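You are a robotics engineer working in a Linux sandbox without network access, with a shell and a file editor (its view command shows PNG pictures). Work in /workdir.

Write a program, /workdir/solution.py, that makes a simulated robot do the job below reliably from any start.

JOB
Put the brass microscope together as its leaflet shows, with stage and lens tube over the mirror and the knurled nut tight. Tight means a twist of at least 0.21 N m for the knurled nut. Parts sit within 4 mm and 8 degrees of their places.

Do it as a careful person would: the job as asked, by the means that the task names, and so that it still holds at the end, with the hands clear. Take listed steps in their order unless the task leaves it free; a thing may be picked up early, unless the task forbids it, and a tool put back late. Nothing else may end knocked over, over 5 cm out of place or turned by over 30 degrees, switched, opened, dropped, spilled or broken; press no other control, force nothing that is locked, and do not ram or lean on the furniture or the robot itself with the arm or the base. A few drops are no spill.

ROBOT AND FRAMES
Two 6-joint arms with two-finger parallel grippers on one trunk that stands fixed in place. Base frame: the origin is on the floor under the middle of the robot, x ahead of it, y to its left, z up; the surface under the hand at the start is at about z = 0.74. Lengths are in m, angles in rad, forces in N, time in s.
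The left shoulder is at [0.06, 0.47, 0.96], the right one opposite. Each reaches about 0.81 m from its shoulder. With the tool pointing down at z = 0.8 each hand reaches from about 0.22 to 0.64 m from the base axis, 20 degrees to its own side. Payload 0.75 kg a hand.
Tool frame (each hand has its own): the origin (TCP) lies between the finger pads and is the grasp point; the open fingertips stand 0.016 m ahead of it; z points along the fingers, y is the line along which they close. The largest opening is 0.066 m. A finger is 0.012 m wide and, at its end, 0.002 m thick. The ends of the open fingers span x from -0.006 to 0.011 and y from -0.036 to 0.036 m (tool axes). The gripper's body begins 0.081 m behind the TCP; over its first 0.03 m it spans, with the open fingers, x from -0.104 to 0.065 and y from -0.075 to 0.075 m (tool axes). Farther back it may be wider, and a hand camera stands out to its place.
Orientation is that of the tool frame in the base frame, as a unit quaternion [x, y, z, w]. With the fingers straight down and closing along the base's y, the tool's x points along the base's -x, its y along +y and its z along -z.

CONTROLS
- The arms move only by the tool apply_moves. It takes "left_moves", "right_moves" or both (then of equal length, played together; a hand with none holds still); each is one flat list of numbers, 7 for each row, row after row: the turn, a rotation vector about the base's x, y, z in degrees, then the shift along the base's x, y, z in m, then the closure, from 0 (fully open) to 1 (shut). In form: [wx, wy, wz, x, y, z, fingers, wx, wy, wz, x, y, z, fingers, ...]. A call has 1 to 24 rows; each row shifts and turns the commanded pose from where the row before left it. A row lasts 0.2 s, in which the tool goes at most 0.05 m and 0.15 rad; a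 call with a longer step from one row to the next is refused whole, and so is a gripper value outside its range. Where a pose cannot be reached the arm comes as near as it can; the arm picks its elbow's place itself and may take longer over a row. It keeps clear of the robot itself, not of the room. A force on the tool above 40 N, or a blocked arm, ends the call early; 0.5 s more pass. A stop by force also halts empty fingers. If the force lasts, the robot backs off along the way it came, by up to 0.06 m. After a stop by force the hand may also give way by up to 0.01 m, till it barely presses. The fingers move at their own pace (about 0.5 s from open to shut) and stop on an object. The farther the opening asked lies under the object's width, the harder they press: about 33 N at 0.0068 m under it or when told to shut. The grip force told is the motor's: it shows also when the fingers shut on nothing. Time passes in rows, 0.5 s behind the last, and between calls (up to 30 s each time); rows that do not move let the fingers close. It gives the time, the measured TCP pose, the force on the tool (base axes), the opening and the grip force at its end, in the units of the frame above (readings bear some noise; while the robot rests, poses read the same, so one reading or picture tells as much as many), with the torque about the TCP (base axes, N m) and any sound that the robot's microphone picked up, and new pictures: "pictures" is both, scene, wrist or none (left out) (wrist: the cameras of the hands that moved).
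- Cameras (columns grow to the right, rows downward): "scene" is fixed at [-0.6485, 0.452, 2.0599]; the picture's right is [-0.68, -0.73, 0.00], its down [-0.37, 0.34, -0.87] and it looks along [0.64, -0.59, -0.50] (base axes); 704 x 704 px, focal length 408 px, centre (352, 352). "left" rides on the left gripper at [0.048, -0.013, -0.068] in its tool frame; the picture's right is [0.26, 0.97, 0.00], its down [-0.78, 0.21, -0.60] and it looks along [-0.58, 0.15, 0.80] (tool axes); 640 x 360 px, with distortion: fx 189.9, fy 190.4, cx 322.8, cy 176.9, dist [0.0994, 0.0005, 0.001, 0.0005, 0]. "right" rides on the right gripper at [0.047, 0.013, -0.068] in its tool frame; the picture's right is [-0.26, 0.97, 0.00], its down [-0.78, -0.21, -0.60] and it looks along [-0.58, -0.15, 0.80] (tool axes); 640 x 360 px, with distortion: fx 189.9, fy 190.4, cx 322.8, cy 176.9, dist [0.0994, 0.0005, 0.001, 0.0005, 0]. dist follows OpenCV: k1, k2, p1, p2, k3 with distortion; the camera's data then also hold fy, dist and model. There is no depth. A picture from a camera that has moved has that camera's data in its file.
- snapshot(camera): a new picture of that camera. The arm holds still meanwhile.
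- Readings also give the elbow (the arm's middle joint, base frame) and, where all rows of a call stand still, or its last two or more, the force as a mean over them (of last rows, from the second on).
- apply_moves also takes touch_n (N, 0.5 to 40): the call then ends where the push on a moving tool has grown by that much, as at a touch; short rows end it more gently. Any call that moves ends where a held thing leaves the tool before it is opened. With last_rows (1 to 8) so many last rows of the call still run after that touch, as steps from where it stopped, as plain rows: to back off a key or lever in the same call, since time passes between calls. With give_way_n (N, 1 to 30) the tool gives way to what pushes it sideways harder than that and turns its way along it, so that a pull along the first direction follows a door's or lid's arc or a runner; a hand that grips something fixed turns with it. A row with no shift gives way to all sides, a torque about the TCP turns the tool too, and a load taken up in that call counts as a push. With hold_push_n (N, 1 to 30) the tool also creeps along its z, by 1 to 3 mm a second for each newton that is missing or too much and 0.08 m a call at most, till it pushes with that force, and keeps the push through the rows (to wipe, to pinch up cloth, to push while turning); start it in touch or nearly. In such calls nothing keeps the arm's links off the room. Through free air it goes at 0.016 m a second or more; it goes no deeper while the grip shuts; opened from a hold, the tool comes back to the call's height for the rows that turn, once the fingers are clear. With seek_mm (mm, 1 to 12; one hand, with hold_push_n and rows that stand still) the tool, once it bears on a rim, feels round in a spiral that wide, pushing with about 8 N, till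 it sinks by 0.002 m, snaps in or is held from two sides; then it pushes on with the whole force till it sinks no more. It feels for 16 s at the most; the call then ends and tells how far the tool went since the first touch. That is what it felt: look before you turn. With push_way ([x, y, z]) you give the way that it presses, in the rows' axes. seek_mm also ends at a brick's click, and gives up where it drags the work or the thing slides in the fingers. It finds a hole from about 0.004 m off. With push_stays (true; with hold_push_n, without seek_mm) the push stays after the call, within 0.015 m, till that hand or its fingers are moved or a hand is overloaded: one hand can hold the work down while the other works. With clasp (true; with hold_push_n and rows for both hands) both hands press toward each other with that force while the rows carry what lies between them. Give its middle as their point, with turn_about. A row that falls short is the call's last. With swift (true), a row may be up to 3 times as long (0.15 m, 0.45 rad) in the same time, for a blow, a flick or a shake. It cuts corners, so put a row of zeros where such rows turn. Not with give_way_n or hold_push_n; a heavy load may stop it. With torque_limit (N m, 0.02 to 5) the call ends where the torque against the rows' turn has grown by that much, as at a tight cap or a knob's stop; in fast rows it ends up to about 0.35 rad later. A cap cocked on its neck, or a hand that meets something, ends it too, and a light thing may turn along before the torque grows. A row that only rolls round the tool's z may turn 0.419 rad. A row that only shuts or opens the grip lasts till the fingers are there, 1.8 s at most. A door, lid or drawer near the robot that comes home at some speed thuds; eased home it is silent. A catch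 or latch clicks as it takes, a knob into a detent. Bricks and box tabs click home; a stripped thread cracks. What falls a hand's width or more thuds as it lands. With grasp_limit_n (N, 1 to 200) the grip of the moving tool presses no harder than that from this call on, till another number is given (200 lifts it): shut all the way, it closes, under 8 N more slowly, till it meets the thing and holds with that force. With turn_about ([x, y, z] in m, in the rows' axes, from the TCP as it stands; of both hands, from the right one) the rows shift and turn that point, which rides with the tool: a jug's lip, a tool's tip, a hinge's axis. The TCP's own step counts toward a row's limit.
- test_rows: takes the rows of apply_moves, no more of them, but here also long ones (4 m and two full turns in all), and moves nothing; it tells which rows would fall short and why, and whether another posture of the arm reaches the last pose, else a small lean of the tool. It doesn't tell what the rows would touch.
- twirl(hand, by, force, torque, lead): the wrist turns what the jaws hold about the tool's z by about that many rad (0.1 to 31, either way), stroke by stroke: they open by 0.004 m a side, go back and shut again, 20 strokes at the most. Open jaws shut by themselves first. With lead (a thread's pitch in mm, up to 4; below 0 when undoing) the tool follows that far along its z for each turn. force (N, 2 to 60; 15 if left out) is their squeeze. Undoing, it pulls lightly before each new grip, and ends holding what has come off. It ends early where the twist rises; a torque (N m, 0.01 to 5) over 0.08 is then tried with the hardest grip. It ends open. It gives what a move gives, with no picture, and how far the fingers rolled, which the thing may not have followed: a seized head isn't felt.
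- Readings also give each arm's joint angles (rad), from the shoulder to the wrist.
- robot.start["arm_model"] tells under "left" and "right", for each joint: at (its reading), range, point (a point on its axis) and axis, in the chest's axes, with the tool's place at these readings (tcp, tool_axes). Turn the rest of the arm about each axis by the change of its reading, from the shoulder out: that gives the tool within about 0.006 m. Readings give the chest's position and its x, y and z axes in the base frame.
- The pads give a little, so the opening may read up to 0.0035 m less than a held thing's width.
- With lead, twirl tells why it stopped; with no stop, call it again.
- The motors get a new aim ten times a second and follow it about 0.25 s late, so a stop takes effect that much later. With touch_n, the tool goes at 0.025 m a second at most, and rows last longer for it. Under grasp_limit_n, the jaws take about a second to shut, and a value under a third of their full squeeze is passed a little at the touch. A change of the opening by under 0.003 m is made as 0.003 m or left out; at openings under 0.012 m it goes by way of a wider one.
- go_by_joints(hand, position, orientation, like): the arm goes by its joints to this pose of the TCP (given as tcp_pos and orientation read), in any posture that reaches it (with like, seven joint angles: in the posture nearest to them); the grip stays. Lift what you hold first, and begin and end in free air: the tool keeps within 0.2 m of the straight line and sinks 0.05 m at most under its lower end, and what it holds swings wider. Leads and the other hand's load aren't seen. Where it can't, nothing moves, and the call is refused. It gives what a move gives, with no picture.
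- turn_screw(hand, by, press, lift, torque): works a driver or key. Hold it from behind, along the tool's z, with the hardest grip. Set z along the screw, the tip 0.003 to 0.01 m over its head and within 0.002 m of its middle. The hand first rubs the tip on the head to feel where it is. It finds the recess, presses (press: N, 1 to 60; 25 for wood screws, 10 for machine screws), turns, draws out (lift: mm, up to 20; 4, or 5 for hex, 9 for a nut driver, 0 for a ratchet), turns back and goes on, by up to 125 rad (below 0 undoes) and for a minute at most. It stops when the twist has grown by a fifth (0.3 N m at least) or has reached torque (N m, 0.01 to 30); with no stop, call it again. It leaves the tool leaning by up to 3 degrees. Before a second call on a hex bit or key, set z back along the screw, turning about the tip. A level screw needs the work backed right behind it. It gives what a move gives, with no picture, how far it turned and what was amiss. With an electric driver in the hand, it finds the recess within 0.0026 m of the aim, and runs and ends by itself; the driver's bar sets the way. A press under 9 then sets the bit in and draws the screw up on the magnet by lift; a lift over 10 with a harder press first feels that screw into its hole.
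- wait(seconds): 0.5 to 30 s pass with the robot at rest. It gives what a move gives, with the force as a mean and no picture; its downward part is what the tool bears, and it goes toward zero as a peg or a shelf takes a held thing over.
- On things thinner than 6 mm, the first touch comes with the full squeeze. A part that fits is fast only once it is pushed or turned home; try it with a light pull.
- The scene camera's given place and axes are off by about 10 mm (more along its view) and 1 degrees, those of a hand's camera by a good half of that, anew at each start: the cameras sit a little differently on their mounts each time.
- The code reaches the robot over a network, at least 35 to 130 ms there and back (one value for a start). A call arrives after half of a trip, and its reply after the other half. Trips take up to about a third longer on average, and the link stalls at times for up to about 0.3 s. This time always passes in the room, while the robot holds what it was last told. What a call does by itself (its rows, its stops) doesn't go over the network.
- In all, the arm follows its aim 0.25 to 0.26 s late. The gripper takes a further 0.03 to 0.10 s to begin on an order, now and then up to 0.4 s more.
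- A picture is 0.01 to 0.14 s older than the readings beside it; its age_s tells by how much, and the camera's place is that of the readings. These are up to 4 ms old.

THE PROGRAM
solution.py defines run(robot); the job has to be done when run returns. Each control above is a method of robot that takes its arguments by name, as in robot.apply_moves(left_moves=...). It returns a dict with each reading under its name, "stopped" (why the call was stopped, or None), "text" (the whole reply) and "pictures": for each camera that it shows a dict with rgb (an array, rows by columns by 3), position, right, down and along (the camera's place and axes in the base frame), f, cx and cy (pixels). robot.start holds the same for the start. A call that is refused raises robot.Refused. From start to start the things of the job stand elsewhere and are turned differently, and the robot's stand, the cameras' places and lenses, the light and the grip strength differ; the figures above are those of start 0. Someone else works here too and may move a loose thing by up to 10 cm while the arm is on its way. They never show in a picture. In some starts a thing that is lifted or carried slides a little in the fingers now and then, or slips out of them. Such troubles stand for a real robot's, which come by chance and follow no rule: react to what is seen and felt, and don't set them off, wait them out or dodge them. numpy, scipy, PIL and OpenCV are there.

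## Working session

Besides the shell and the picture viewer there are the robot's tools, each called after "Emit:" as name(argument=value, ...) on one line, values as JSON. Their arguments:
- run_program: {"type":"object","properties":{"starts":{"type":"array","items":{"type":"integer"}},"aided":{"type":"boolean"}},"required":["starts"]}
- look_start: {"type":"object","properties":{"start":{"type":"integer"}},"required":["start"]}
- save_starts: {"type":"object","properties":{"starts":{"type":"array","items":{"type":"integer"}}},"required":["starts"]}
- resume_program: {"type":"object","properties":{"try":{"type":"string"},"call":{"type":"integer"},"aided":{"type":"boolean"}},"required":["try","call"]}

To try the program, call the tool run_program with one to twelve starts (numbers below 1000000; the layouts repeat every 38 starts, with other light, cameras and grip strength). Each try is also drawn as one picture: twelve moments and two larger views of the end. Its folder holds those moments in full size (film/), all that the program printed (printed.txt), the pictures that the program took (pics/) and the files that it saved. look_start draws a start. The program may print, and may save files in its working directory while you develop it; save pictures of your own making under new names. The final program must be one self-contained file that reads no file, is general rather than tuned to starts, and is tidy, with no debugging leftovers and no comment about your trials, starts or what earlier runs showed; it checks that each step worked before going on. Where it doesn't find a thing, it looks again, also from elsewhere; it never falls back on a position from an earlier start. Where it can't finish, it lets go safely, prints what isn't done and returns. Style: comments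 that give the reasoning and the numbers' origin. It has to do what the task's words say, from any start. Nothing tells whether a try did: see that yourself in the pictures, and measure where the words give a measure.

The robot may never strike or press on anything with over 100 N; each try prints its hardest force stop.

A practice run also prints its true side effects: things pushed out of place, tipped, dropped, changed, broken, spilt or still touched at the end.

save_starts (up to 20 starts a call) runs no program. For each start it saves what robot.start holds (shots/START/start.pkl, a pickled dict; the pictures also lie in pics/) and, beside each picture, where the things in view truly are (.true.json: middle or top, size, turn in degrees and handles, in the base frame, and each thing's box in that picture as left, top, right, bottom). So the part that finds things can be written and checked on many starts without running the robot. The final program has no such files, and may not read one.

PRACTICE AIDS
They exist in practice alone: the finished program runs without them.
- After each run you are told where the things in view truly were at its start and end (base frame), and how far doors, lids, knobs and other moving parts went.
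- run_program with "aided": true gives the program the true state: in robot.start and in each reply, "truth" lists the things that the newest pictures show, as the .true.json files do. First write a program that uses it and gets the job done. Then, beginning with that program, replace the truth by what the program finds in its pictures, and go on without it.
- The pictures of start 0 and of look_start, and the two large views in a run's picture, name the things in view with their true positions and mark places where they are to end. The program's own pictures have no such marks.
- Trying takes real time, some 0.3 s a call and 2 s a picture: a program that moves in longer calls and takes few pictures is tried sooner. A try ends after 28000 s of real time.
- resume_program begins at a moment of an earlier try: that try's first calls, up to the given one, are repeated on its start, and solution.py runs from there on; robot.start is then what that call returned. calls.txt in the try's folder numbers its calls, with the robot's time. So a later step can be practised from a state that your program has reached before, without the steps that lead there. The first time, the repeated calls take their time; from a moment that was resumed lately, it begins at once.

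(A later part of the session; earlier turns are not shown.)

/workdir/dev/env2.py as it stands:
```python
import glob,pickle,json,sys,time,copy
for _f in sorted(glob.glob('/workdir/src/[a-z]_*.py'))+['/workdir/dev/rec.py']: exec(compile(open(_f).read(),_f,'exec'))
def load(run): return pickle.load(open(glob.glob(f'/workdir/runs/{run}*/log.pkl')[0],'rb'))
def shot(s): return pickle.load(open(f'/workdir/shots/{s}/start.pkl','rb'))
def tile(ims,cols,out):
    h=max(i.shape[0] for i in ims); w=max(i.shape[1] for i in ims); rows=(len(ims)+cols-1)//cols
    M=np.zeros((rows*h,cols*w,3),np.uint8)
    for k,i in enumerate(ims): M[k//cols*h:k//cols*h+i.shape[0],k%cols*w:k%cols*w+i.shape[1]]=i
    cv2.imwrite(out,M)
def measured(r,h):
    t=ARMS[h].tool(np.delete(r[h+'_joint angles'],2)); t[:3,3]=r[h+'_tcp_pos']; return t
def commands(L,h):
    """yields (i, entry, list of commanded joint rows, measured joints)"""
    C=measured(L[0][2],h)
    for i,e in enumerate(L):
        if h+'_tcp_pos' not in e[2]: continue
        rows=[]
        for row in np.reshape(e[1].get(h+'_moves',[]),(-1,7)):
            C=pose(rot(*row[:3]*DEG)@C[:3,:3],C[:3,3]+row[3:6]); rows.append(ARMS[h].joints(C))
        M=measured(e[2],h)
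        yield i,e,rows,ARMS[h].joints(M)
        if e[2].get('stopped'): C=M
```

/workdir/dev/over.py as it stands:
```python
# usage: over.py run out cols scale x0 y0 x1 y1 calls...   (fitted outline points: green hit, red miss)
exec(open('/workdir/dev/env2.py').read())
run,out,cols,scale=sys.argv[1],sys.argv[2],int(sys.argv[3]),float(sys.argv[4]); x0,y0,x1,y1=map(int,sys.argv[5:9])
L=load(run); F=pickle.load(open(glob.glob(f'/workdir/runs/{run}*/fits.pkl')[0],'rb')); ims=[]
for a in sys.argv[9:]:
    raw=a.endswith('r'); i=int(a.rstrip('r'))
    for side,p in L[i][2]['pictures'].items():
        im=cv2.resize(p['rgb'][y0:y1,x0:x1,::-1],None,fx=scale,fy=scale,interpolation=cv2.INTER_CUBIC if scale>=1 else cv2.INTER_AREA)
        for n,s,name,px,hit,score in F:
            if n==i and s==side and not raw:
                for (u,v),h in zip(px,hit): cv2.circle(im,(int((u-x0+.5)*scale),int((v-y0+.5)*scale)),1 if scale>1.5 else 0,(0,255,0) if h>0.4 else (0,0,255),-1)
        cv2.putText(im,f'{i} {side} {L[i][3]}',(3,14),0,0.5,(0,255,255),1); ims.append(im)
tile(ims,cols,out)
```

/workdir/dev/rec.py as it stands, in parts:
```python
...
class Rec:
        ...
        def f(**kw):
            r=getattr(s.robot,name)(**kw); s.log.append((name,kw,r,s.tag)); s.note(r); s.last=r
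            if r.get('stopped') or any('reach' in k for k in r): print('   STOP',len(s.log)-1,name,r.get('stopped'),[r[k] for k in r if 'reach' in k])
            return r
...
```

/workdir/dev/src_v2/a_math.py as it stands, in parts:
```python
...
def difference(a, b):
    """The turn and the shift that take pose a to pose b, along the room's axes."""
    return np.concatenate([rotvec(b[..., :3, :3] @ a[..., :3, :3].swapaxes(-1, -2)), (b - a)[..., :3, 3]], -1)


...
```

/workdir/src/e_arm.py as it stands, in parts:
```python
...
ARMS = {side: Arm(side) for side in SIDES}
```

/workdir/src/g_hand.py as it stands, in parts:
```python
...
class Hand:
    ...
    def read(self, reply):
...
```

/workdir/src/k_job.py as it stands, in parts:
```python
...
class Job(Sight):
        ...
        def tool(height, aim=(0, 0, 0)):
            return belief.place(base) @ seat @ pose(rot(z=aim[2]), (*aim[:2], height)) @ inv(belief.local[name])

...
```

```bash
cd /workdir; grep -v STOP runs/015_start2/printed.txt | cut -c1-190 | sed "s/'name': //; s/'size': \[[^]]*\], //" | head -190
```

```text
MOVE 42 left foot table lean 5 [ -0.  -0.  15. -60. -40.   0.]
  rests [-0.05 -0.03 -0.46  1.35  4.45 -0.02] {'microscope foot', 'centre': [0.354, 0.04, 0.814], 'yaw': -76.0, 'tilt': 0, 'foot_top_z': [0.74, 0.888]}
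MOVE 84 right mirror seat lean 15 [  0.87  -0.91 -17.76 -92.68 172.18 -13.43]
   at entry 111 [-0.27 -0.71 17.66]
      112 0 [-0.   -0.68 13.36] [0. 0. 0.] [-0.65  0.06 -0.1   0.95  3.23 -3.34]
      113 0 [ 0.71 -0.03  8.18] [0. 0. 0.] [-0.69  0.23 -0.26  1.6   3.65 -2.44]
      114 0 [ 0.43 -0.08  2.89] [0. 0. 0.] [-0.46  0.22 -0.25  1.86  3.52 -2.44]
      115 0 [ 0.44 -0.09  0.55] [0. 0. 0.] [-0.18  0.19 -0.3   2.21  3.37 -5.34]
      116 0 [-0.16 -0.68  0.43] [0. 0. 0.] [-0.26  0.31 -0.41  2.18  2.74 -7.54]
  rests [ 0.12 -0.81  2.27  0.43 -0.27  0.59] {'swivel mirror', 'centre': [0.338, 0.036, 0.77], 'yaw': -73.0, 'tilt': 0, 'foot_top_z': [0.747, 0.792]}
MOVE 124 left stage seat lean 5 [  -0.02   -0.13  150.72   71.56 -221.01   63.83]
   at entry 158 [-1.7  -0.63 90.72]
      159 0 [-1.91  0.7  86.08] [0. 0. 0.] [-2.39  0.1   0.14  0.65 -2.15  0.66]
      160 0 [-1.79  0.31 82.38] [0. 0. 0.] [-2.1   0.45  0.04 -0.32 -2.38 -0.34]
      161 0 [ 0.87 -2.03 75.85] [0. 0. 0.] [-2.5  -0.27 -0.16  1.32 -4.03  2.56]
      162 0 [-0.84  0.67 70.78] [0. 0. 0.] [-2.19 -0.18 -0.3   0.1  -3.15  1.06]
      163 0 [-0.57  0.92 67.12] [0. 0. 0.] [-2.13 -0.01 -0.37 -0.27 -2.5  -0.44]
      164 0 [-0.64  0.99 67.13] [0. 0. 0.] [-1.86  0.24 -0.38 -0.76 -1.98 -4.04]
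      165 1 [-0.39  0.83 67.14] [0. 0. 0.] [-1.61  0.49 -0.3  -0.95 -1.56 -5.04]
      167 2 [ 0.27 -0.52 61.97] [-0.33  0.3  33.63] [-1.84  0.2   0.5  -0.05 -2.4  -0.84]
      168 0 [ 0.07 -0.1  58.89] [0. 0. 0.] [-1.77  0.32 -0.33  0.08 -2.35 -0.94]
      169 0 [ 0.6  -0.11 56.02] [0. 0. 0.] [-1.89  0.24 -0.42  0.65 -2.24 -1.14]
      170 0 [ 0.29 -0.1  53.27] [0. 0. 0.] [-1.89  0.16 -0.27  0.83 -2.28 -1.24]
      171 0 [ 0.44 -0.19 49.57] [0. 0. 0.] [-2.11 -0.06 -0.28  1.16 -2.3  -0.34]
      172 0 [-0.58  0.22 44.57] [0. 0. 0.] [-1.92  0.14 -0.24  0.62 -2.21  0.96]
      173 0 [-0.24  0.19 41.36] [0. 0. 0.] [-1.89  0.21 -0.23  0.56 -2.08 -0.84]
      174 0 [ 0.2  -0.   38.15] [0. 0. 0.] [-1.99  0.2  -0.26  0.84 -2.01 -0.84]
      175 0 [ 0.15 -0.14 34.95] [0. 0. 0.] [-2.18  0.12 -0.29  0.95 -2.05 -0.84]
      176 0 [-0.04  0.22 32.46] [0. 0. 0.] [-2.34  0.07 -0.34  0.8  -1.76 -1.54]
      177 0 [-0.   -0.13 27.52] [0. 0. 0.] [-2.04  0.08 -0.55  1.   -1.99  0.96]
      178 0 [-0.37 -0.01 24.31] [0. 0. 0.] [-1.73  0.36 -0.4   0.85 -2.1  -0.84]
      179 0 [ 0.13 -0.11 22.13] [0. 0. 0.] [-1.53  0.44 -0.01  1.19 -2.2  -1.84]
      180 0 [ 0.15 -0.04 20.02] [0. 0. 0.] [-1.46  0.45  0.14  1.37 -2.19 -1.94]
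      181 0 [ 0.2  -0.42 17.51] [0. 0. 0.] [-1.55  0.31  0.14  1.6  -2.53 -1.54]
      182 0 [ 0.25 -0.07 14.73] [0. 0. 0.] [-1.65  0.12  0.15  1.74 -2.44 -1.24]
      183 0 [ 0.24 -0.   11.33] [0. 0. 0.] [-1.87 -0.13  0.16  1.82 -2.34 -0.64]
      184 0 [-0.5  -0.01  8.47] [0. 0. 0.] [-1.98 -0.03 -0.13  1.33 -2.4  -1.24]
      185 0 [-0.34  0.05  5.55] [0. 0. 0.] [-2.    0.2  -0.28  1.23 -2.31 -1.14]
      186 0 [-0.2   0.05  2.98] [0. 0. 0.] [-1.99  0.28 -0.5   1.19 -2.26 -1.44]
      187 0 [0.07 0.1  0.6 ] [0. 0. 0.] [-2.02  0.32 -0.25  1.31 -2.12 -1.64]
      188 0 [-0.11  0.45  0.51] [0. 0. 0.] [-1.97  0.44 -0.16  1.14 -1.73 -3.94]
  rests [-0.31  1.77 -0.15 -0.29  0.17  1.32] {'microscope stage', 'centre': [0.357, 0.041, 0.812], 'yaw': -76.0, 'tilt': 2, 'foot_top_z': [0.801, 0.823
MOVE 196 left column seat lean 0 [   0.14    0.02  -12.96   -0.93 -147.73   81.76]
   at entry 221 [-0.36  0.   70.95]
      222 0 [ 0.25 -0.28 63.64] [0. 0. 0.] [ 0.51 -0.58 -0.21 -1.2  -3.3  -0.88]
      223 0 [-0.1   0.59 56.97] [0. 0. 0.] [ 0.77 -0.35 -0.3  -0.72 -2.77 -1.48]
      224 0 [ 0.74  2.15 50.12] [0. 0. 0.] [ 0.71 -0.93 -0.32  1.03 -1.97 -1.18]
      225 0 [ 0.11 -0.04 43.55] [0. 0. 0.] [ 0.88 -0.89 -0.28  0.54 -2.43 -1.68]
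      226 0 [-0.19 -0.1  37.42] [0. 0. 0.] [ 0.85 -0.93 -0.27  0.35 -2.33 -2.08]
      227 0 [ 0.2  -0.1  32.11] [0. 0. 0.] [ 1.05 -0.85 -0.23  0.54 -2.61 -2.88]
      228 0 [ 0.23 -0.59 25.67] [0. 0. 0.] [ 0.9  -0.82 -0.08  0.31 -3.07 -1.78]
      229 0 [ 0.09 -0.37 19.54] [0. 0. 0.] [ 0.63 -0.79  0.06  0.19 -3.12 -2.08]
      230 0 [ 0.24  0.23 13.17] [0. 0. 0.] [ 0.51 -0.84  0.08  0.58 -3.   -1.78]
      231 0 [-0.29  0.12  7.08] [0. 0. 0.] [ 0.4  -0.84  0.13  0.42 -2.64 -2.08]
      232 0 [-0.37  0.44  1.51] [0. 0. 0.] [ 0.45 -0.86  0.15  0.55 -2.13 -2.58]
      233 0 [-0.75  0.23  0.7 ] [0. 0. 0.] [ 0.66 -0.71  0.17  0.27 -1.62 -7.38]
      234 0 [-0.56  0.18  0.71] [0. 0. 0.] [ 0.76 -0.63  0.16  0.14 -1.28 -8.18]
  rests [ -1.12   1.74 -59.94  -0.25   0.44   0.43] {'brass column', 'centre': [0.395, 0.05, 0.84], 'yaw': -129.0, 'tilt': 2, 'foot_top_z': [0.822, 0.8
MOVE 242 left arm seat lean 0 [  -0.05   -0.15   70.95  -96.18 -192.3   115.77]
   at entry 271 [ 0.06  0.56 34.01]
      272 0 [-1.31  0.78 23.22] [0. 0. 0.] [-0.43  0.23  0.16  3.98 -1.61  5.1 ]
      273 0 [-1.22 -0.89 15.65] [0. 0. 0.] [-0.41  0.26  0.01  3.52 -2.92  1.7 ]
      274 0 [-0.65  0.03 15.05] [0. 0. 0.] [-0.06  0.46 -0.05  3.27 -2.78 -5.2 ]
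      275 1 [-0.27 -0.15  7.72] [0. 0. 0.] [-0.07  0.53 -0.1   3.31 -2.94  0.5 ]
      276 0 [-0.33 -0.31  2.03] [0. 0. 0.] [ 0.2   0.84 -0.15  3.27 -3.32 -0.1 ]
      277 0 [-0.31 -0.22  0.56] [0. 0. 0.] [ 0.11  0.83 -0.3   3.06 -3.52 -4.3 ]
      278 0 [-0.34  0.3   0.47] [0. 0. 0.] [ 0.17  0.96 -0.05  2.76 -3.25 -5.7 ]
  rests [-0.25  1.73 -0.42  0.08  0.11  0.56] {'microscope arm', 'centre': [0.364, 0.042, 0.867], 'yaw': -76.0, 'tilt': 3, 'foot_top_z': [0.853, 0.881]}
MOVE 286 left nut seat lean 0 [  0.11  -0.13  22.98 136.65 -35.56 141.09]
   at entry 317 [-0.33 -0.01  9.76]
      318 0 [0.94 2.07 7.92] [0. 0. 0.] [ 0.65 -1.15 -0.19 -0.45 -3.85 -6.07]
      319 0 [1.08 2.07 7.99] [0. 0. 0.] [ 1.28 -0.75 -0.27 -1.45 -2.86 -7.97]
      320 1 [0.95 1.92 7.97] [0. 0. 0.] [ 1.7  -0.39 -0.3  -2.38 -2.   -8.87]
      322 2 [1.23 1.68 7.85] [-0.33  0.3   0.  ] [ 2.02 -0.1  -0.35 -2.72 -0.73 -9.87]
      323 3 [-0.8  -0.79  0.81] [ 0.06 -0.63  0.  ] [ 1.29 -0.23 -0.28 -2.61 -1.93 -3.87]
      324 0 [-0.65 -0.53  0.67] [0. 0. 0.] [ 1.24 -0.02 -0.37 -2.36 -2.42 -7.77]
  rests [-1.33  0.34 60.02  0.47 -0.85  1.18] {'knurled nut', 'centre': [0.396, 0.051, 0.889], 'yaw': -15.0, 'tilt': 0, 'foot_top_z': [0.881, 0.896]}
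   stroke 0 348 [0.36 0.15 0.6 ] gap 0.0294 nut z [  0.58  -0.71 142.7 ] {'knurled nut', 'centre': [0.396, 0.051, 0.889], 'yaw': -15.0, 'tilt': 0, 'foot_
       None -2.695802389439212 -0.10812449445355123
   stroke 1 356 [ 0.08 -0.43 -0.39] gap 0.0289 nut z [  0.13  -0.4  140.87] {'knurled nut', 'centre': [0.396, 0.051, 0.888], 'yaw': 47.0, 'tilt': 0, 'foo
       None -2.6976397810532675 -0.05948498632740524
   stroke 2 364 [0.61 0.27 0.61] gap 0.0289 nut z [ -0.12  -0.15 139.77] {'knurled nut', 'centre': [0.396, 0.051, 0.887], 'yaw': 107.0, 'tilt': 0, 'foot_
       None -2.6922565453205385 -0.10591556935144805
   stroke 3 372 [-0.5  -0.1   0.65] gap 0.0291 nut z [ -0.27   0.04 138.82] {'knurled nut', 'centre': [0.396, 0.051, 0.886], 'yaw': 167.0, 'tilt': 0, 'fo
       None -2.692833925667031 -0.1073652660425762
   stroke 4 380 [ 0.   0.1 -0.3] gap 0.0291 nut z [ -0.33   0.09 137.86] {'knurled nut', 'centre': [0.396, 0.051, 0.885], 'yaw': -133.0, 'tilt': 0, 'foot
       None -2.6910035531515764 -0.08439781808100495
   stroke 5 388 [-0.15 -0.79  0.34] gap 0.0291 nut z [ -0.39   0.12 136.88] {'knurled nut', 'centre': [0.396, 0.051, 0.884], 'yaw': -72.0, 'tilt': 0, 'fo
       None -2.690679310969112 -0.09875025681563979
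   stroke 6 396 [-0.46 -0.04  0.79] gap 0.0291 nut z [ -0.55   0.29 135.94] {'knurled nut', 'centre': [0.396, 0.051, 0.883], 'yaw': -13.0, 'tilt': 0, 'fo
       None -2.692318971244341 -0.13167078120796122
   stroke 7 405 [-0.05 -0.47 -2.24] gap 0.0291 nut z [ -0.41   0.17 134.89] {'knurled nut', 'centre': [0.396, 0.051, 0.882], 'yaw': 48.0, 'tilt': 0, 'foo
       stopped in row 8 (left hand): the torque grew by the amount asked; the commanded pose is now the measured one 1.3389309112431649 0.2393537603389977
         1.3189309112431649 -0.23559660343278266 [ 0.08  0.03 -1.14  0.    0.    0.  ]
         1.2817465778856765 -0.27332485422690506 [ 0.29 -0.24 -1.5   0.    0.    0.1 ]
         1.2417465778856764 -0.2845150961816236 [ 0.29 -0.24 -1.5   0.    0.    0.1 ]
         1.1995833970277863 -0.28835529758830875 [ 0.29 -0.24 -1.38 -0.1   0.    0.1 ]
         1.1595833970277862 -0.36728479045544393 [ 0.29 -0.24 -1.38 -0.1   0.    0.1 ]
MOVE 421 right tube seat lean 15 [  0.2   -0.06 -19.06  13.49 198.17  83.61]
   at entry 445 [-0.16 -0.81 58.36]
      446 0 [-0.99 -0.6  47.36] [0. 0. 0.] [ 0.63 -0.3   0.16 -2.08  2.29  8.99]
      447 0 [-1.2  -0.54 38.01] [0. 0. 0.] [ 0.5  -0.07  0.12 -1.24  2.08  7.39]
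      448 0 [-0.59 -0.08 30.93] [0. 0. 0.] [ 0.33 -0.25  0.34 -1.73  2.05  4.99]
      449 0 [-0.26 -0.32 25.05] [0. 0. 0.] [ 0.06 -0.3   0.45 -1.77  2.54  3.89]
      450 0 [-0.28  0.26 18.22] [0. 0. 0.] [-0.03 -0.34  0.43 -2.21  2.23  4.79]
      451 0 [ 0.32 -0.48 12.18] [0. 0. 0.] [-0.11 -0.28  0.39 -2.29  2.95  4.09]
      452 0 [ 0.51 -0.92  3.88] [0. 0. 0.] [ 0.18 -0.39  0.44 -2.52  3.29  6.29]
      453 0 [-0.42  0.79  1.33] [0. 0. 0.] [ 0.14 -0.31  0.19 -2.85  2.25  0.49]
      454 0 [-0.29  1.31  1.26] [0. 0. 0.] [-0.09 -0.06  0.15 -3.15  1.74 -1.91]
  rests [  0.36   0.34 120.12  -0.07   0.43   0.93] {'lens tube', 'centre': [0.338, 0.035, 0.879], 'yaw': 45.0, 'tilt': 0, 'foot_top_z': [0.824, 0.935]
MOVE 462 right eyepiece seat lean 25 [   0.17   -0.15   18.93 -160.65   40.12  173.8 ]
TROUBLE 482 the right hand can't reach that far
MOVE 488 right eyepiece seat lean 27 [   1.63   -0.81   18.58 -158.35   40.82   79.18]
TROUBLE 494 the right hand can't reach that far
MOVE 500 right eyepiece seat lean 27 [   1.34   -0.28   18.71 -159.7    40.34  -17.61]
TROUBLE 506 the right hand can't reach that far
MOVE 516 right eyepiece seat lean 27 [   1.21   -0.05   18.45 -151.66   47.48 -104.71]
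TROUBLE 522 the right hand can't reach that far
MOVE 532 right eyepiece seat lean 27 [   1.3     0.12   18.48 -124.09   77.99 -175.6 ]
TROUBLE 542 the right hand can't reach that far
MOVE 552 right eyepiece seat lean 27 [   1.34    0.33   18.25  -95.29  107.85 -230.1 ]
TROUBLE 562 the right hand can't reach that far
MOVE 572 right eyepiece seat lean 27 [   1.43    0.14   17.72  -63.97  140.88 -276.6 ]
TROUBLE 582 the right hand can't reach that far
MOVE 592 right eyepiece seat lean 27 [   1.61    0.38   17.49  -37.95  172.37 -311.52]
TROUBLE 602 the right hand can't reach that far
MOVE 612 right eyepiece seat lean 27 [   1.2     0.74   16.76   -7.13  203.33 -344.88]
TROUBLE 622 the right hand can't reach that far
MOVE 632 right eyepiece seat lean 27 [   0.71    0.82   16.11   23.72  233.23 -372.33]
TROUBLE 642 the right hand can't reach that far
MOVE 652 right eyepiece seat lean 27 [   3.14   -0.08   15.63   37.61  247.76 -372.32]
TROUBLE 662 the right hand can't reach that far
MOVE 672 right eyepiece seat lean 27 [   3.48    0.71   15.41   58.09  270.27 -386.39]
TROUBLE 682 the right hand can't reach that far
MOVE 692 right eyepiece seat lean 27 [   2.83    2.26   15.24   75.1   292.3  -397.86]
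TROUBLE 702 the right hand can't reach that far
MOVE 712 right eyepiece seat lean 26 [  -1.42    1.13   14.8    88.7   308.29 -409.49]
TROUBLE 722 the right hand can't reach that far
MOVE 732 right eyepiece seat lean 26 [  -2.22    3.26   14.45   97.19  323.99 -419.02]
TROUBLE 742 the right hand can't reach that far
MOVE 752 right eyepiece seat lean 26 [  -3.46    4.92   13.7   105.72  335.49 -428.1 ]
TROUBLE 762 the right hand can't reach that far
```

```bash
cd /workdir; export OMP_NUM_THREADS=1; grep -v STOP runs/015_start9/printed.txt | cut -c1-150 | head -12; sed -i 's/for n,s,name,px,hit,score in F:/for n,s,name,px,hit,score,*_ in F:/' dev/over.py; python3 - <<'EOF'
exec(open('/workdir/dev/env2.py').read())
print([j['range'] for j in shot(0)['arm_model']['left']['joints']] if 'joints' in shot(0)['arm_model']['left'] else shot(0)['arm_model']['left'])
for run in ('015_start2','015_start9'):
    F=pickle.load(open(f'/workdir/runs/{run}/fits.pkl','rb')); L=load(run)
    for i in sorted({f[0] for f in F})[:60 if run.endswith('2') else 30]:
        print(i,L[i][3],[f[1][0] for f in F if f[0]==i][0],' '.join(f"{f[2][:3]}{'*'*f[7]}:{f[5]:.2f}/{len(f[3])}"+(f"/{f[6]:.0f}" if f[6]>15 else '') for f in F if f[0]==i))
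EOF
```

```text
MOVE 42 left foot table lean 15 [  0.   0.   0. -60.   0.   0.]
TROUBLE 66 the foot slipped out of the fingers
FIND foot {'name': 'microscope foot', 'centre': [0.478, 0.142, 0.814], 'size': [0.1, 0.135, 0.149], 'yaw': -87.0, 'tilt': 0, 'foot_top_z': [0.74, 0.88
MOVE 81 left foot table lean 5 [  0.   0.   0. -20.   0.   0.]
  rests [ 0.   -0.01  0.74  2.65  8.24  0.02] {'name': 'microscope foot', 'centre': [0.462, 0.147, 0.814], 'size': [0.1, 0.135, 0.149], 'yaw': -86.0, 
MOVE 116 left mirror seat lean 15 [  0.46   0.34  14.79 103.73 126.89 -14.5 ]
TROUBLE 118 the mirror isn't where it was
FIND mirror {'name': 'swivel mirror', 'centre': [0.341, 0.02, 0.784], 'size': [0.039, 0.028, 0.045], 'yaw': -101.0, 'tilt': 0, 'foot_top_z': [0.761, 0
MOVE 134 left mirror seat lean 15 [ -0.02  -0.02  14.8  103.14 128.09 -14.89]
TROUBLE 136 the mirror isn't where it was
FIND mirror {'name': 'swivel mirror', 'centre': [0.341, 0.02, 0.784], 'size': [0.039, 0.028, 0.045], 'yaw': -101.0, 'tilt': 0, 'foot_top_z': [0.761, 0
MOVE 152 left mirror seat lean 15 [ -0.04  -0.02  14.9  103.23 127.81 -14.85]
{'at': [0.51138, 0.25412, 0.0, 1.41459, 0.0, 1.49278, 0.50615], 'range': [[-3.05433, 3.05433], [-1.81514, 1.22173], [0.0, 0.0], [0.03491, 3.10669], [-3.05433, 3.05433], [-1.8326, 2.19911], [-3.05433, 3.05433]], 'point': [[0.06, 0.47, -0.0481], [0.06, 0.47, 0.0], [0.06, 0.47, 0.0], [0.176, 0.4049, 0.2754], [0.3496, 0.3075, 0.2558], [0.4364, 0.2587, 0.246], [0.4346, 0.2598, 0.1413]], 'axis': [[0.0, 0.0, -1.0], [0.4894, 0.872, 0.0], [0.0, 0.0, 0.0], [0.4894, 0.872, 0.0], [-0.8679, 0.4871, 0.0978], [0.4894, 0.872, 0.0001], [0.0174, -0.0098, 0.9998]], 'slides': [False, False, False, False, False, False, False], 'tcp': [0.433, 0.2607, 0.0463], 'tool_axes': [[-0.9999, 0.0044, 0.0166], [0.0046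, 0.9999, 0.0098], [-0.0166, 0.0098, -0.9998]]}
3 survey l foo:0.78/261
6 survey l foo:0.78/368 blo:0.90/44 mir:0.69/81 sta:0.88/420 col:0.92/63 arm:0.69/230 nut:0.53/39 tub:0.79/104
8 survey l foo:0.77/356 blo:0.88/158 mir:0.69/74 sta:0.85/334 col:0.91/59 arm:0.92/160 nut:0.88/35 tub:0.86/133 eye:0.96/41
10 survey l foo:0.66/413 blo:0.67/310 mir:0.55/194 sta:0.08/36 col:0.61/45 arm:0.29/102 nut:0.91/63 eye:0.98/23
12 survey l foo:0.83/407 blo:0.72/259 mir:0.40/168/20 sta:0.87/298 col:0.86/67 arm:0.76/205 tub:0.61/179 eye:0.94/60
15 survey l foo:0.80/270 blo:0.95/33 mir:0.60/50 sta:0.91/208 col:0.63/50 arm:0.75/71 nut:0.53/29 tub:0.76/93
17 survey l foo:0.75/307 blo:0.88/155 mir:0.74/78 sta:0.83/243 col:0.89/43 arm:0.87/108 nut:0.84/43 tub:0.83/90 eye:0.84/39
20 survey l foo:0.72/538 blo:0.83/13 sta:0.70/209 col:0.78/54 arm:0.73/120 nut:0.67/84 eye:0.88/98
23 survey r foo:0.72/441 blo:0.84/187 mir:0.78/106 tub:0.83/164 eye:0.83/32
26 survey r foo:0.87/487 blo:0.74/160 sta:0.75/54 arm:0.78/200 nut:0.96/56 eye:0.94/63
28 survey r foo:0.80/375 blo:0.96/224 mir:0.70/143 sta:0.35/151 col:0.54/43 nut:0.95/36 eye:0.86/62
30 survey r foo:0.74/395 blo:0.93/193 mir:0.75/174 sta:0.26/199 col:0.71/56 arm:0.42/116 nut:0.92/64 tub:0.81/265
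33 survey r foo:0.87/475 blo:0.86/328 mir:0.28/115 sta:0.77/333 col:0.95/75 arm:0.75/194 eye:0.94/74
36 survey r foo:0.79/70 blo:0.93/208 mir:0.48/105 nut:0.43/31 tub:0.76/128
39 survey r foo:0.61/234 blo:0.81/128 mir:0.79/125 sta:0.15/69 col:0.27/64 arm:0.25/132 nut:0.97/45 tub:0.75/147 eye:0.87/42
41 survey r foo:0.80/253 blo:0.88/203 mir:0.71/109 tub:0.64/147 eye:0.88/62
44 foot l foo:0.76/746 blo:0.89/101 mir:0.58/86 nut:0.93/75 eye:0.97/31
53 foot l foo:0.74/1109 blo:0.91/64 mir:0.45/89 eye:0.84/17
58 foot l foo:0.73/1134 foo*:0.73/1131
73 foot l foo:0.17/1142 foo*:0.37/1140 eye:0.84/34
83 foot l foo:0.68/696 blo:0.97/89 mir:0.60/102 eye:0.93/67
86 mirror r foo:0.51/183/42 blo:0.83/411/28 mir:0.65/337 eye:0.28/21
91 mirror r foo:0.38/70 blo:0.80/457 mir:0.68/431 eye:0.36/36
97 mirror r blo:0.68/398 mir:0.55/491 mir*:0.58/474
103 mirror r foo:0.46/112 blo:0.83/236 mir:0.56/512 mir*:0.57/515
105 mirror r foo:0.53/716 foo*:0.54/716 blo:0.94/169 mir:0.56/511 mir*:0.60/510 eye:0.84/32
108 mirror r foo:0.50/756 foo*:0.52/755 blo:0.98/116 mir:0.54/508 mir*:0.58/511
123 mirror r foo:0.54/854 blo:0.96/240 mir:0.79/356 eye:0.87/73
126 stage l sta:0.81/493 col:0.91/109 eye:0.79/39
131 stage l sta:0.79/636 col:0.97/135
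136 stage l sta:0.79/653 sta*:0.79/655 col:0.97/156
142 stage l sta:0.72/655 sta*:0.71/650 col:0.88/112
145 stage l foo:0.66/490 mir:0.61/151 sta:0.70/661 sta*:0.72/656
148 stage l foo:0.63/442 mir:0.57/143 sta:0.70/657 sta*:0.71/658
165 stage l foo:0.67/465 mir:0.56/91 sta:0.66/643 sta*:0.66/643
195 stage l foo:0.81/502 sta:0.76/478 col:0.78/57
198 column l foo:0.66/88 blo:0.45/27 col:0.82/146 arm:0.84/412 nut:0.67/20 eye:0.90/26
203 column l col:0.88/182 arm:0.91/409 eye:0.96/19
208 column l col:0.93/187 col*:0.93/189 arm:0.88/372
214 column l foo:0.51/55 col:0.88/188 col*:0.87/189 arm:0.89/376
216 column l foo:0.58/238 foo*:0.56/255 blo:0.83/53 sta:0.82/540 col:0.89/191 col*:0.89/191 arm:0.79/87
219 column l foo:0.54/248 foo*:0.57/253 blo:0.78/57 mir:0.88/15 sta:0.79/564 col:0.90/190 col*:0.90/190 arm:0.73/55
241 column l foo:0.69/338 blo:0.88/180 mir:0.78/22 sta:0.81/626 col:0.84/113 arm:0.74/75 eye:0.92/45
243 arm l arm:0.69/459
248 arm l arm:0.70/524
253 arm l arm:0.72/560 arm*:0.72/560
259 arm l arm:0.70/558 arm*:0.70/561
261 arm l foo:0.83/149 blo:0.92/286 sta:0.84/302 col:0.82/59 arm:0.85/544/15 arm*:0.86/549 eye:0.88/78
266 arm l foo:0.92/113 blo:0.95/283 sta:0.85/254 col:0.81/42 arm:0.82/543 arm*:0.83/545 eye:0.89/59
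285 arm l foo:0.81/200 blo:0.93/295 sta:0.77/278 arm:0.85/412 eye:0.86/33
287 nut l foo:0.85/188 blo:0.93/51 sta:0.90/64 nut:0.83/119 tub:0.88/132
293 nut l foo:0.81/165 blo:0.89/19 sta:0.77/52 nut:0.89/145 tub:0.76/64
301 nut l foo:0.84/119 nut:0.82/149 nut*:0.83/151 tub:0.68/50
307 nut l foo:0.88/142 nut:0.86/153 nut*:0.85/152 tub:0.89/127
309 nut l foo:0.63/154 blo:0.85/116 sta:0.71/370 col:0.70/21 arm:0.91/400 nut:0.86/151 nut*:0.87/152
312 nut l foo:0.56/195 foo*:0.57/205 blo:0.83/112 sta:0.77/341 col:0.75/23 arm:0.85/483 nut:0.84/150 nut*:0.85/152
320 nut l foo:0.62/167 blo:0.81/122 sta:0.79/336 col:0.62/26 arm:0.83/525 nut:0.85/156 nut*:0.83/156
331 nut l foo:0.62/139 blo:0.92/168 sta:0.76/343 col:0.88/18 arm:0.90/345 nut:0.91/118 eye:0.93/57
333 tighten l foo:0.61/136 blo:0.92/154 sta:0.83/314 col:0.79/17 arm:0.89/350 nut:0.94/115 tub:0.97/28 eye:0.93/56
338 tighten l foo:0.64/151 blo:0.90/156 sta:0.74/355 col:0.65/22 arm:0.87/449 nut:0.91/141 eye:0.96/46
3 survey l foo:0.50/254
6 survey l foo:0.73/362/39 blo:0.91/161 mir:0.63/83 sta:0.83/464 arm:0.74/189 nut:0.79/28 tub:0.76/81 eye:0.84/52
8 survey l foo:0.78/349/25 blo:0.94/77 sta:0.89/351 col:0.72/85 arm:0.95/17 tub:0.80/112 eye:0.92/52
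10 survey l foo:0.72/390 blo:0.91/289 mir:0.70/201 sta:0.43/113 arm:0.78/66 tub:0.81/106 eye:0.92/53
12 survey l foo:0.79/401 blo:0.94/245 mir:0.58/141 sta:0.87/274 arm:0.68/84 nut:0.30/52 tub:0.65/162 eye:0.86/52
15 survey l foo:0.70/236 blo:0.96/127 mir:0.72/66 sta:0.90/247 col:0.71/40 nut:0.74/25 tub:0.78/70 eye:0.65/44
17 survey l foo:0.74/299 blo:0.96/125 mir:0.73/43 sta:0.86/236 col:0.83/28 arm:0.78/83 tub:0.83/112 eye:0.80/45
20 survey l foo:0.75/453 sta:0.76/207 col:0.86/67 eye:0.91/54
23 survey r foo:0.15/315 blo:0.80/237 mir:0.05/210 nut:0.90/54
26 survey r foo:0.78/382 blo:0.97/89 mir:0.68/159 sta:0.80/84 col:0.73/59 arm:0.66/91 tub:0.83/189 eye:0.95/52
29 survey r foo:0.77/384 blo:0.90/273 mir:0.58/184 sta:0.67/127 col:0.60/62 arm:0.67/74 tub:0.79/151 eye:0.77/51
31 survey r foo:0.79/412 blo:0.87/149/16 mir:0.57/206 sta:0.49/265 col:0.96/82 arm:0.83/111 tub:0.84/153 eye:0.95/53
33 survey r foo:0.81/471 blo:0.87/152 mir:0.49/236 sta:0.70/279 col:0.94/89 arm:0.88/97 tub:0.84/173 eye:0.97/61
36 survey r foo:0.44/239 blo:0.69/169 mir:0.43/87 sta:0.08/100 col:0.12/33 arm:0.50/39 tub:0.87/114 eye:0.24/33
38 survey r foo:0.51/330 blo:0.98/221 mir:0.52/133 sta:0.35/175 col:0.64/65 arm:0.38/67 nut:0.86/25 tub:0.84/122 eye:0.34/49
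41 survey r foo:0.68/637 blo:0.96/270 mir:0.59/187 arm:0.99/12 nut:0.70/18 tub:0.87/77
44 foot l foo:0.68/536 sta:0.70/291 arm:0.78/171 tub:0.91/119
52 foot l foo:0.48/803 foo*:0.49/804 sta:0.68/103 arm:0.94/88 tub:0.83/152 eye:0.93/46
59 foot l foo:0.49/844 foo*:0.46/845 sta:0.67/49 arm:0.97/22 tub:0.81/161 eye:0.91/62
73 recover l blo:0.79/160 mir:0.51/88 sta:0.76/210 col:0.84/67 arm:0.69/248 nut:0.71/27 tub:0.71/121 eye:0.93/61
75 recover l blo:0.94/207 mir:0.60/124 col:0.66/55 arm:0.81/109 nut:0.67/46 tub:0.82/95 eye:0.87/53
77 recover l blo:0.90/214 mir:0.56/129 sta:0.84/272 col:0.39/53 nut:0.36/55 tub:0.71/156 eye:0.86/55
79 recover l blo:0.82/280 mir:0.70/153 sta:0.29/184 arm:0.52/98 tub:0.75/59 eye:0.76/45
82 foot l foo:0.72/568 sta:0.74/620 arm:0.90/44 tub:0.78/345 eye:0.83/112
91 foot l foo:0.59/860 foo*:0.59/859 sta:0.64/583 arm:0.70/12 tub:0.83/261 eye:0.81/165
96 foot l foo:0.53/881 foo*:0.54/886 sta:0.59/489 tub:0.81/336 eye:0.80/178
105 foot l foo:0.50/918/22 foo*:0.52/914 sta:0.60/666 tub:0.82/218 eye:0.82/145
115 foot l foo:0.73/561 sta:0.79/541 arm:0.84/51 tub:0.77/255 eye:0.85/98
117 mirror l foo:0.63/229 blo:0.64/377 mir:0.43/306 mir*:0.45/304 sta:0.28/158 col:0.59/26 nut:0.87/89 tub:0.63/165
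125 recover l foo:0.72/511 blo:0.91/191 col:0.49/73 tub:0.72/175 eye:0.81/86
```

```bash
cd /workdir; export OMP_NUM_THREADS=1; python3 dev/over.py 015_start9 pics/o1.png 3 1 0 0 640 360 117r 117 135r 59 96r 105 && python3 dev/over.py 015_start2 pics/o2.png 3 1 0 0 640 360 58 73r 73 39 30 10 && python3 -c "
import cv2,numpy as np
cv2.imwrite('pics/o.png',np.vstack([cv2.imread('pics/o1.png'),cv2.imread('pics/o2.png')]))"; python3 - <<'EOF'
exec(open('/workdir/dev/env2.py').read())
for run,a,b in (('015_start9',56,68),('015_start2',56,75)):
  L=load(run)
  for i,e,rows,q in commands(L,'left'):
    if a<=i<=b: r=e[2]; print(i,measured(r,'left')[:3,3]*1000,r['left_finger_gap'],r['left_gripper_force'],r['left_ft_force'],r['left_ft_torque'],difference(ARMS['left'].tool(q),ARMS['left'].tool(rows[-1]))*U,r['stopped'],[ (t['centre'],t['yaw'],t['tilt']) for t in r.get('truth',[]) if 'foot' in t['name']])
EOF
```

```text
56 [553.4 133.8 823.2] 0.0278 0.2 [-7.6, 6.0, 2.9] [-0.05, -0.03, -0.04] [-0.17 -0.29  0.48  4.05 -2.09  2.14] None [([0.513, 0.135, 0.814], -90.0, 0)]
57 [553.8 133.6 823.1] 0.0117 27.8 [-5.9, 4.2, 3.1] [-0.19, 0.03, -0.19] [-0.11 -0.24  0.37  3.65 -1.89  2.24] None [([0.513, 0.135, 0.814], -90.0, 0)]
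58 [553.8 133.6 823.1] 0.0117 28.0 [-6.0, 5.5, 2.4] [-0.24, -0.1, -0.2] [-0.11 -0.24  0.37  3.65 -1.89  2.24] None [([0.513, 0.135, 0.814], -90.0, 0)]
59 [553.8 133.6 823.1] 0.0117 28.1 [-6.3, 5.2, 2.9] [-0.24, -0.08, -0.23] [-0.09 -0.24  0.32  3.65 -1.89  2.24] None [([0.513, 0.135, 0.814], -90.0, 0)]
60 [553.3 133.9 823.2] 0.012 27.9 [13.5, -8.7, 2.8] [0.17, 0.26, -0.15] [ 0.57  1.12  0.21 -5.87 -2.12  2.02] None [([0.513, 0.135, 0.814], -90.0, 0)]
61 [542.4 140.1 822.7] 0.012 27.7 [14.0, -7.3, 0.0] [-0.15, -0.14, 0.06] [  0.66   1.19  -0.64 -11.63  -8.42   2.24] None [([0.503, 0.14, 0.814], -89.0, 0)]
62 [532.4 144.7 822.7] 0.012 28.6 [16.2, -6.2, 1.2] [-0.17, 0.01, 0.2] [  0.67   1.11  -1.99 -17.65 -17.42   2.23] None [([0.493, 0.144, 0.814], -88.0, 0)]
63 [521.8 145.8 822.7] 0.012 27.3 [12.9, -0.1, 1.1] [-0.35, -0.01, 0.03] [  0.12   1.25  -3.11 -23.04 -26.1    2.15] None [([0.485, 0.146, 0.814], -87.0, 0)]
64 [511.6 144.9 822.4] 0.012 28.2 [13.3, 0.7, 0.6] [-0.03, -0.12, -0.01] [ -0.51   1.28  -3.49 -28.4  -33.52   2.28] None [([0.482, 0.145, 0.814], -87.0, 0)]
65 [463.5 104.  817.7] 0.0 21.9 [-1.0, 1.9, 0.7] [-0.07, -0.03, -0.08] [-0.71 -0.46  0.41  4.28 -0.26  6.94] stopped in row 4 (left hand): the held thing left the tool; the commanded pose is now the measured one [([0.478, 0.142, 0.814], -87.0, 0)]
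66 [463.8 102.7 817.7] 0.0329 0.0 [1.1, -0.9, -0.1] [0.05, 0.04, 0.05] [ 0.41  0.15 -0.03 -0.3   1.3  -0.  ] None [([0.478, 0.142, 0.814], -87.0, 0)]
67 [464.2 102.5 825.6] 0.0329 0.0 [1.6, -2.8, -3.0] [0.01, -0.04, 0.04] [-0.54 -0.65  0.09  1.69 -0.93 11.4 ] None [([0.478, 0.142, 0.814], -87.0, 0)]
68 [463.7 103.  829.7] 0.0329 0.1 [1.8, -1.2, -2.7] [-0.01, -0.08, 0.02] [-0.47 -0.51  0.31  1.78 -1.17 12.25] None [([0.478, 0.142, 0.814], -87.0, 0)]
56 [455.2  81.6 821.6] 0.0117 33.1 [-2.9, 3.7, 3.2] [-0.14, -0.17, 0.11] [ 0.14 -1.42 -0.3  -1.37 -3.37 -2.96] None [([0.412, 0.085, 0.814], -90.0, 0)]
57 [455.2  81.6 821.6] 0.0117 32.8 [-2.1, 2.2, 3.5] [-0.15, -0.18, 0.15] [ 0.14 -1.42 -0.3  -1.37 -3.37 -2.96] None [([0.412, 0.085, 0.814], -90.0, 0)]
58 [455.2  81.6 821.6] 0.0117 33.0 [-2.3, 2.8, 3.7] [-0.14, -0.21, 0.16] [ 0.18 -1.38 -0.3  -1.37 -3.37 -2.96] None [([0.412, 0.085, 0.814], -90.0, 0)]
59 [455.2  81.5 821.5] 0.012 33.2 [7.1, -3.7, 6.4] [0.06, 0.17, -0.51] [ 0.36 -1.08  0.28 -8.83 -8.29 -2.83] None [([0.412, 0.085, 0.814], -90.0, 0)]
60 [455.   81.  821.6] 0.0125 33.2 [13.3, -4.4, 3.4] [0.05, 0.25, -0.53] [  0.35  -0.04  -0.71 -21.32 -16.25  -2.81] None [([0.412, 0.085, 0.814], -90.0, 0)]
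61 [451.9  83.  821.3] 0.0125 33.0 [15.0, 0.3, 3.9] [-0.06, 0.18, -0.47] [ -0.06   0.55  -2.38 -35.98 -29.89  -2.46] None [([0.409, 0.085, 0.814], -87.0, 0)]
62 [436.4  74.6 819.4] 0.012 33.5 [8.3, 9.1, -0.1] [0.08, -0.17, -0.22] [ -1.31   0.19  -3.65 -41.3  -38.06  -0.29] None [([0.393, 0.074, 0.814], -81.0, 0)]
63 [423.   60.7 817.4] 0.012 33.1 [9.2, 7.1, 0.2] [0.17, -0.42, -0.17] [ -1.76  -0.09  -3.6  -43.09 -38.37   3.33] None [([0.379, 0.061, 0.814], -81.0, 0)]
64 [394.8  39.8 817.2] 0.012 33.2 [7.7, -2.0, -11.1] [0.16, -0.45, -0.16] [ -2.82  -1.33  -1.73 -23.75 -28.13  20.89] None [([0.352, 0.04, 0.814], -81.0, 0)]
65 [384.2  33.1 817.5] 0.012 33.1 [9.2, -6.3, -7.4] [-0.01, -0.15, -0.31] [ -2.65  -2.23  -0.62  -9.72 -18.37  23.74] None [([0.341, 0.033, 0.814], -80.0, 0)]
66 [382.7  33.3 817.5] 0.012 33.3 [9.2, -8.0, -8.7] [0.02, -0.1, -0.39] [ -2.47  -2.63   0.13  -2.58 -14.34  26.7 ] None [([0.34, 0.032, 0.814], -78.0, 0)]
67 [382.4  34.2 817.8] 0.0117 32.9 [4.0, -6.0, -14.4] [0.03, -0.32, -0.03] [-2.49 -3.16  0.8   6.69 -9.62 29.36] None [([0.339, 0.032, 0.814], -77.0, 0)]
68 [386.2  38.3 818.1] 0.012 33.5 [1.9, -4.0, -15.3] [0.01, -0.28, 0.1] [-2.77 -3.82  0.87 12.07 -8.72 31.82] None [([0.343, 0.035, 0.814], -76.0, 0)]
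69 [391.2  42.  818.6] 0.0117 32.8 [-2.6, 3.4, -15.8] [-0.08, -0.26, -0.06] [ -3.31  -4.05   0.77  13.6  -10.3   33.85] None [([0.348, 0.039, 0.815], -76.0, 0)]
70 [398.4  36.8 834. ] 0.0114 33.9 [1.7, -1.3, -10.4] [0.16, 0.31, -0.17] [-2.03 -3.14  0.52  9.42 -5.57 20.02] None [([0.354, 0.04, 0.814], -76.0, 0)]
71 [398.8  36.9 834. ] 0.0117 33.3 [-0.7, -0.7, 8.9] [-0.04, 0.19, 0.11] [ 0.33 -1.49  0.51  4.92  0.23 -2.87] None [([0.354, 0.04, 0.814], -76.0, 0)]
72 [398.7  37.3 833.9] 0.0117 32.9 [1.1, -1.1, -2.1] [-0.05, -0.28, 0.03] [ 0.42 -0.78  0.03  0.1  -0.4   0.1 ] None [([0.354, 0.04, 0.814], -76.0, 0)]
73 [398.7  37.3 833.9] 0.0117 33.3 [1.9, -0.6, -1.2] [-0.11, -0.3, 0.02] [ 0.45 -0.82  0.12  0.1  -0.4   0.1 ] None [([0.354, 0.04, 0.814], -76.0, 0)]
74 [398.7  37.3 833.9] 0.0117 33.2 [1.8, -2.7, 2.4] [0.17, -0.11, 0.0] [ 0.45 -0.82  0.12  0.1  -0.4  -3.43] None [([0.354, 0.04, 0.814], -76.0, 0)]
75 [398.1  37.8 832.8] 0.0299 0.0 [1.1, -1.5, 2.3] [-0.05, -0.03, 0.01] [ 0.38 -1.01  0.08  0.7  -0.9  -2.33] None [([0.354, 0.04, 0.814], -76.0, 0)]
```

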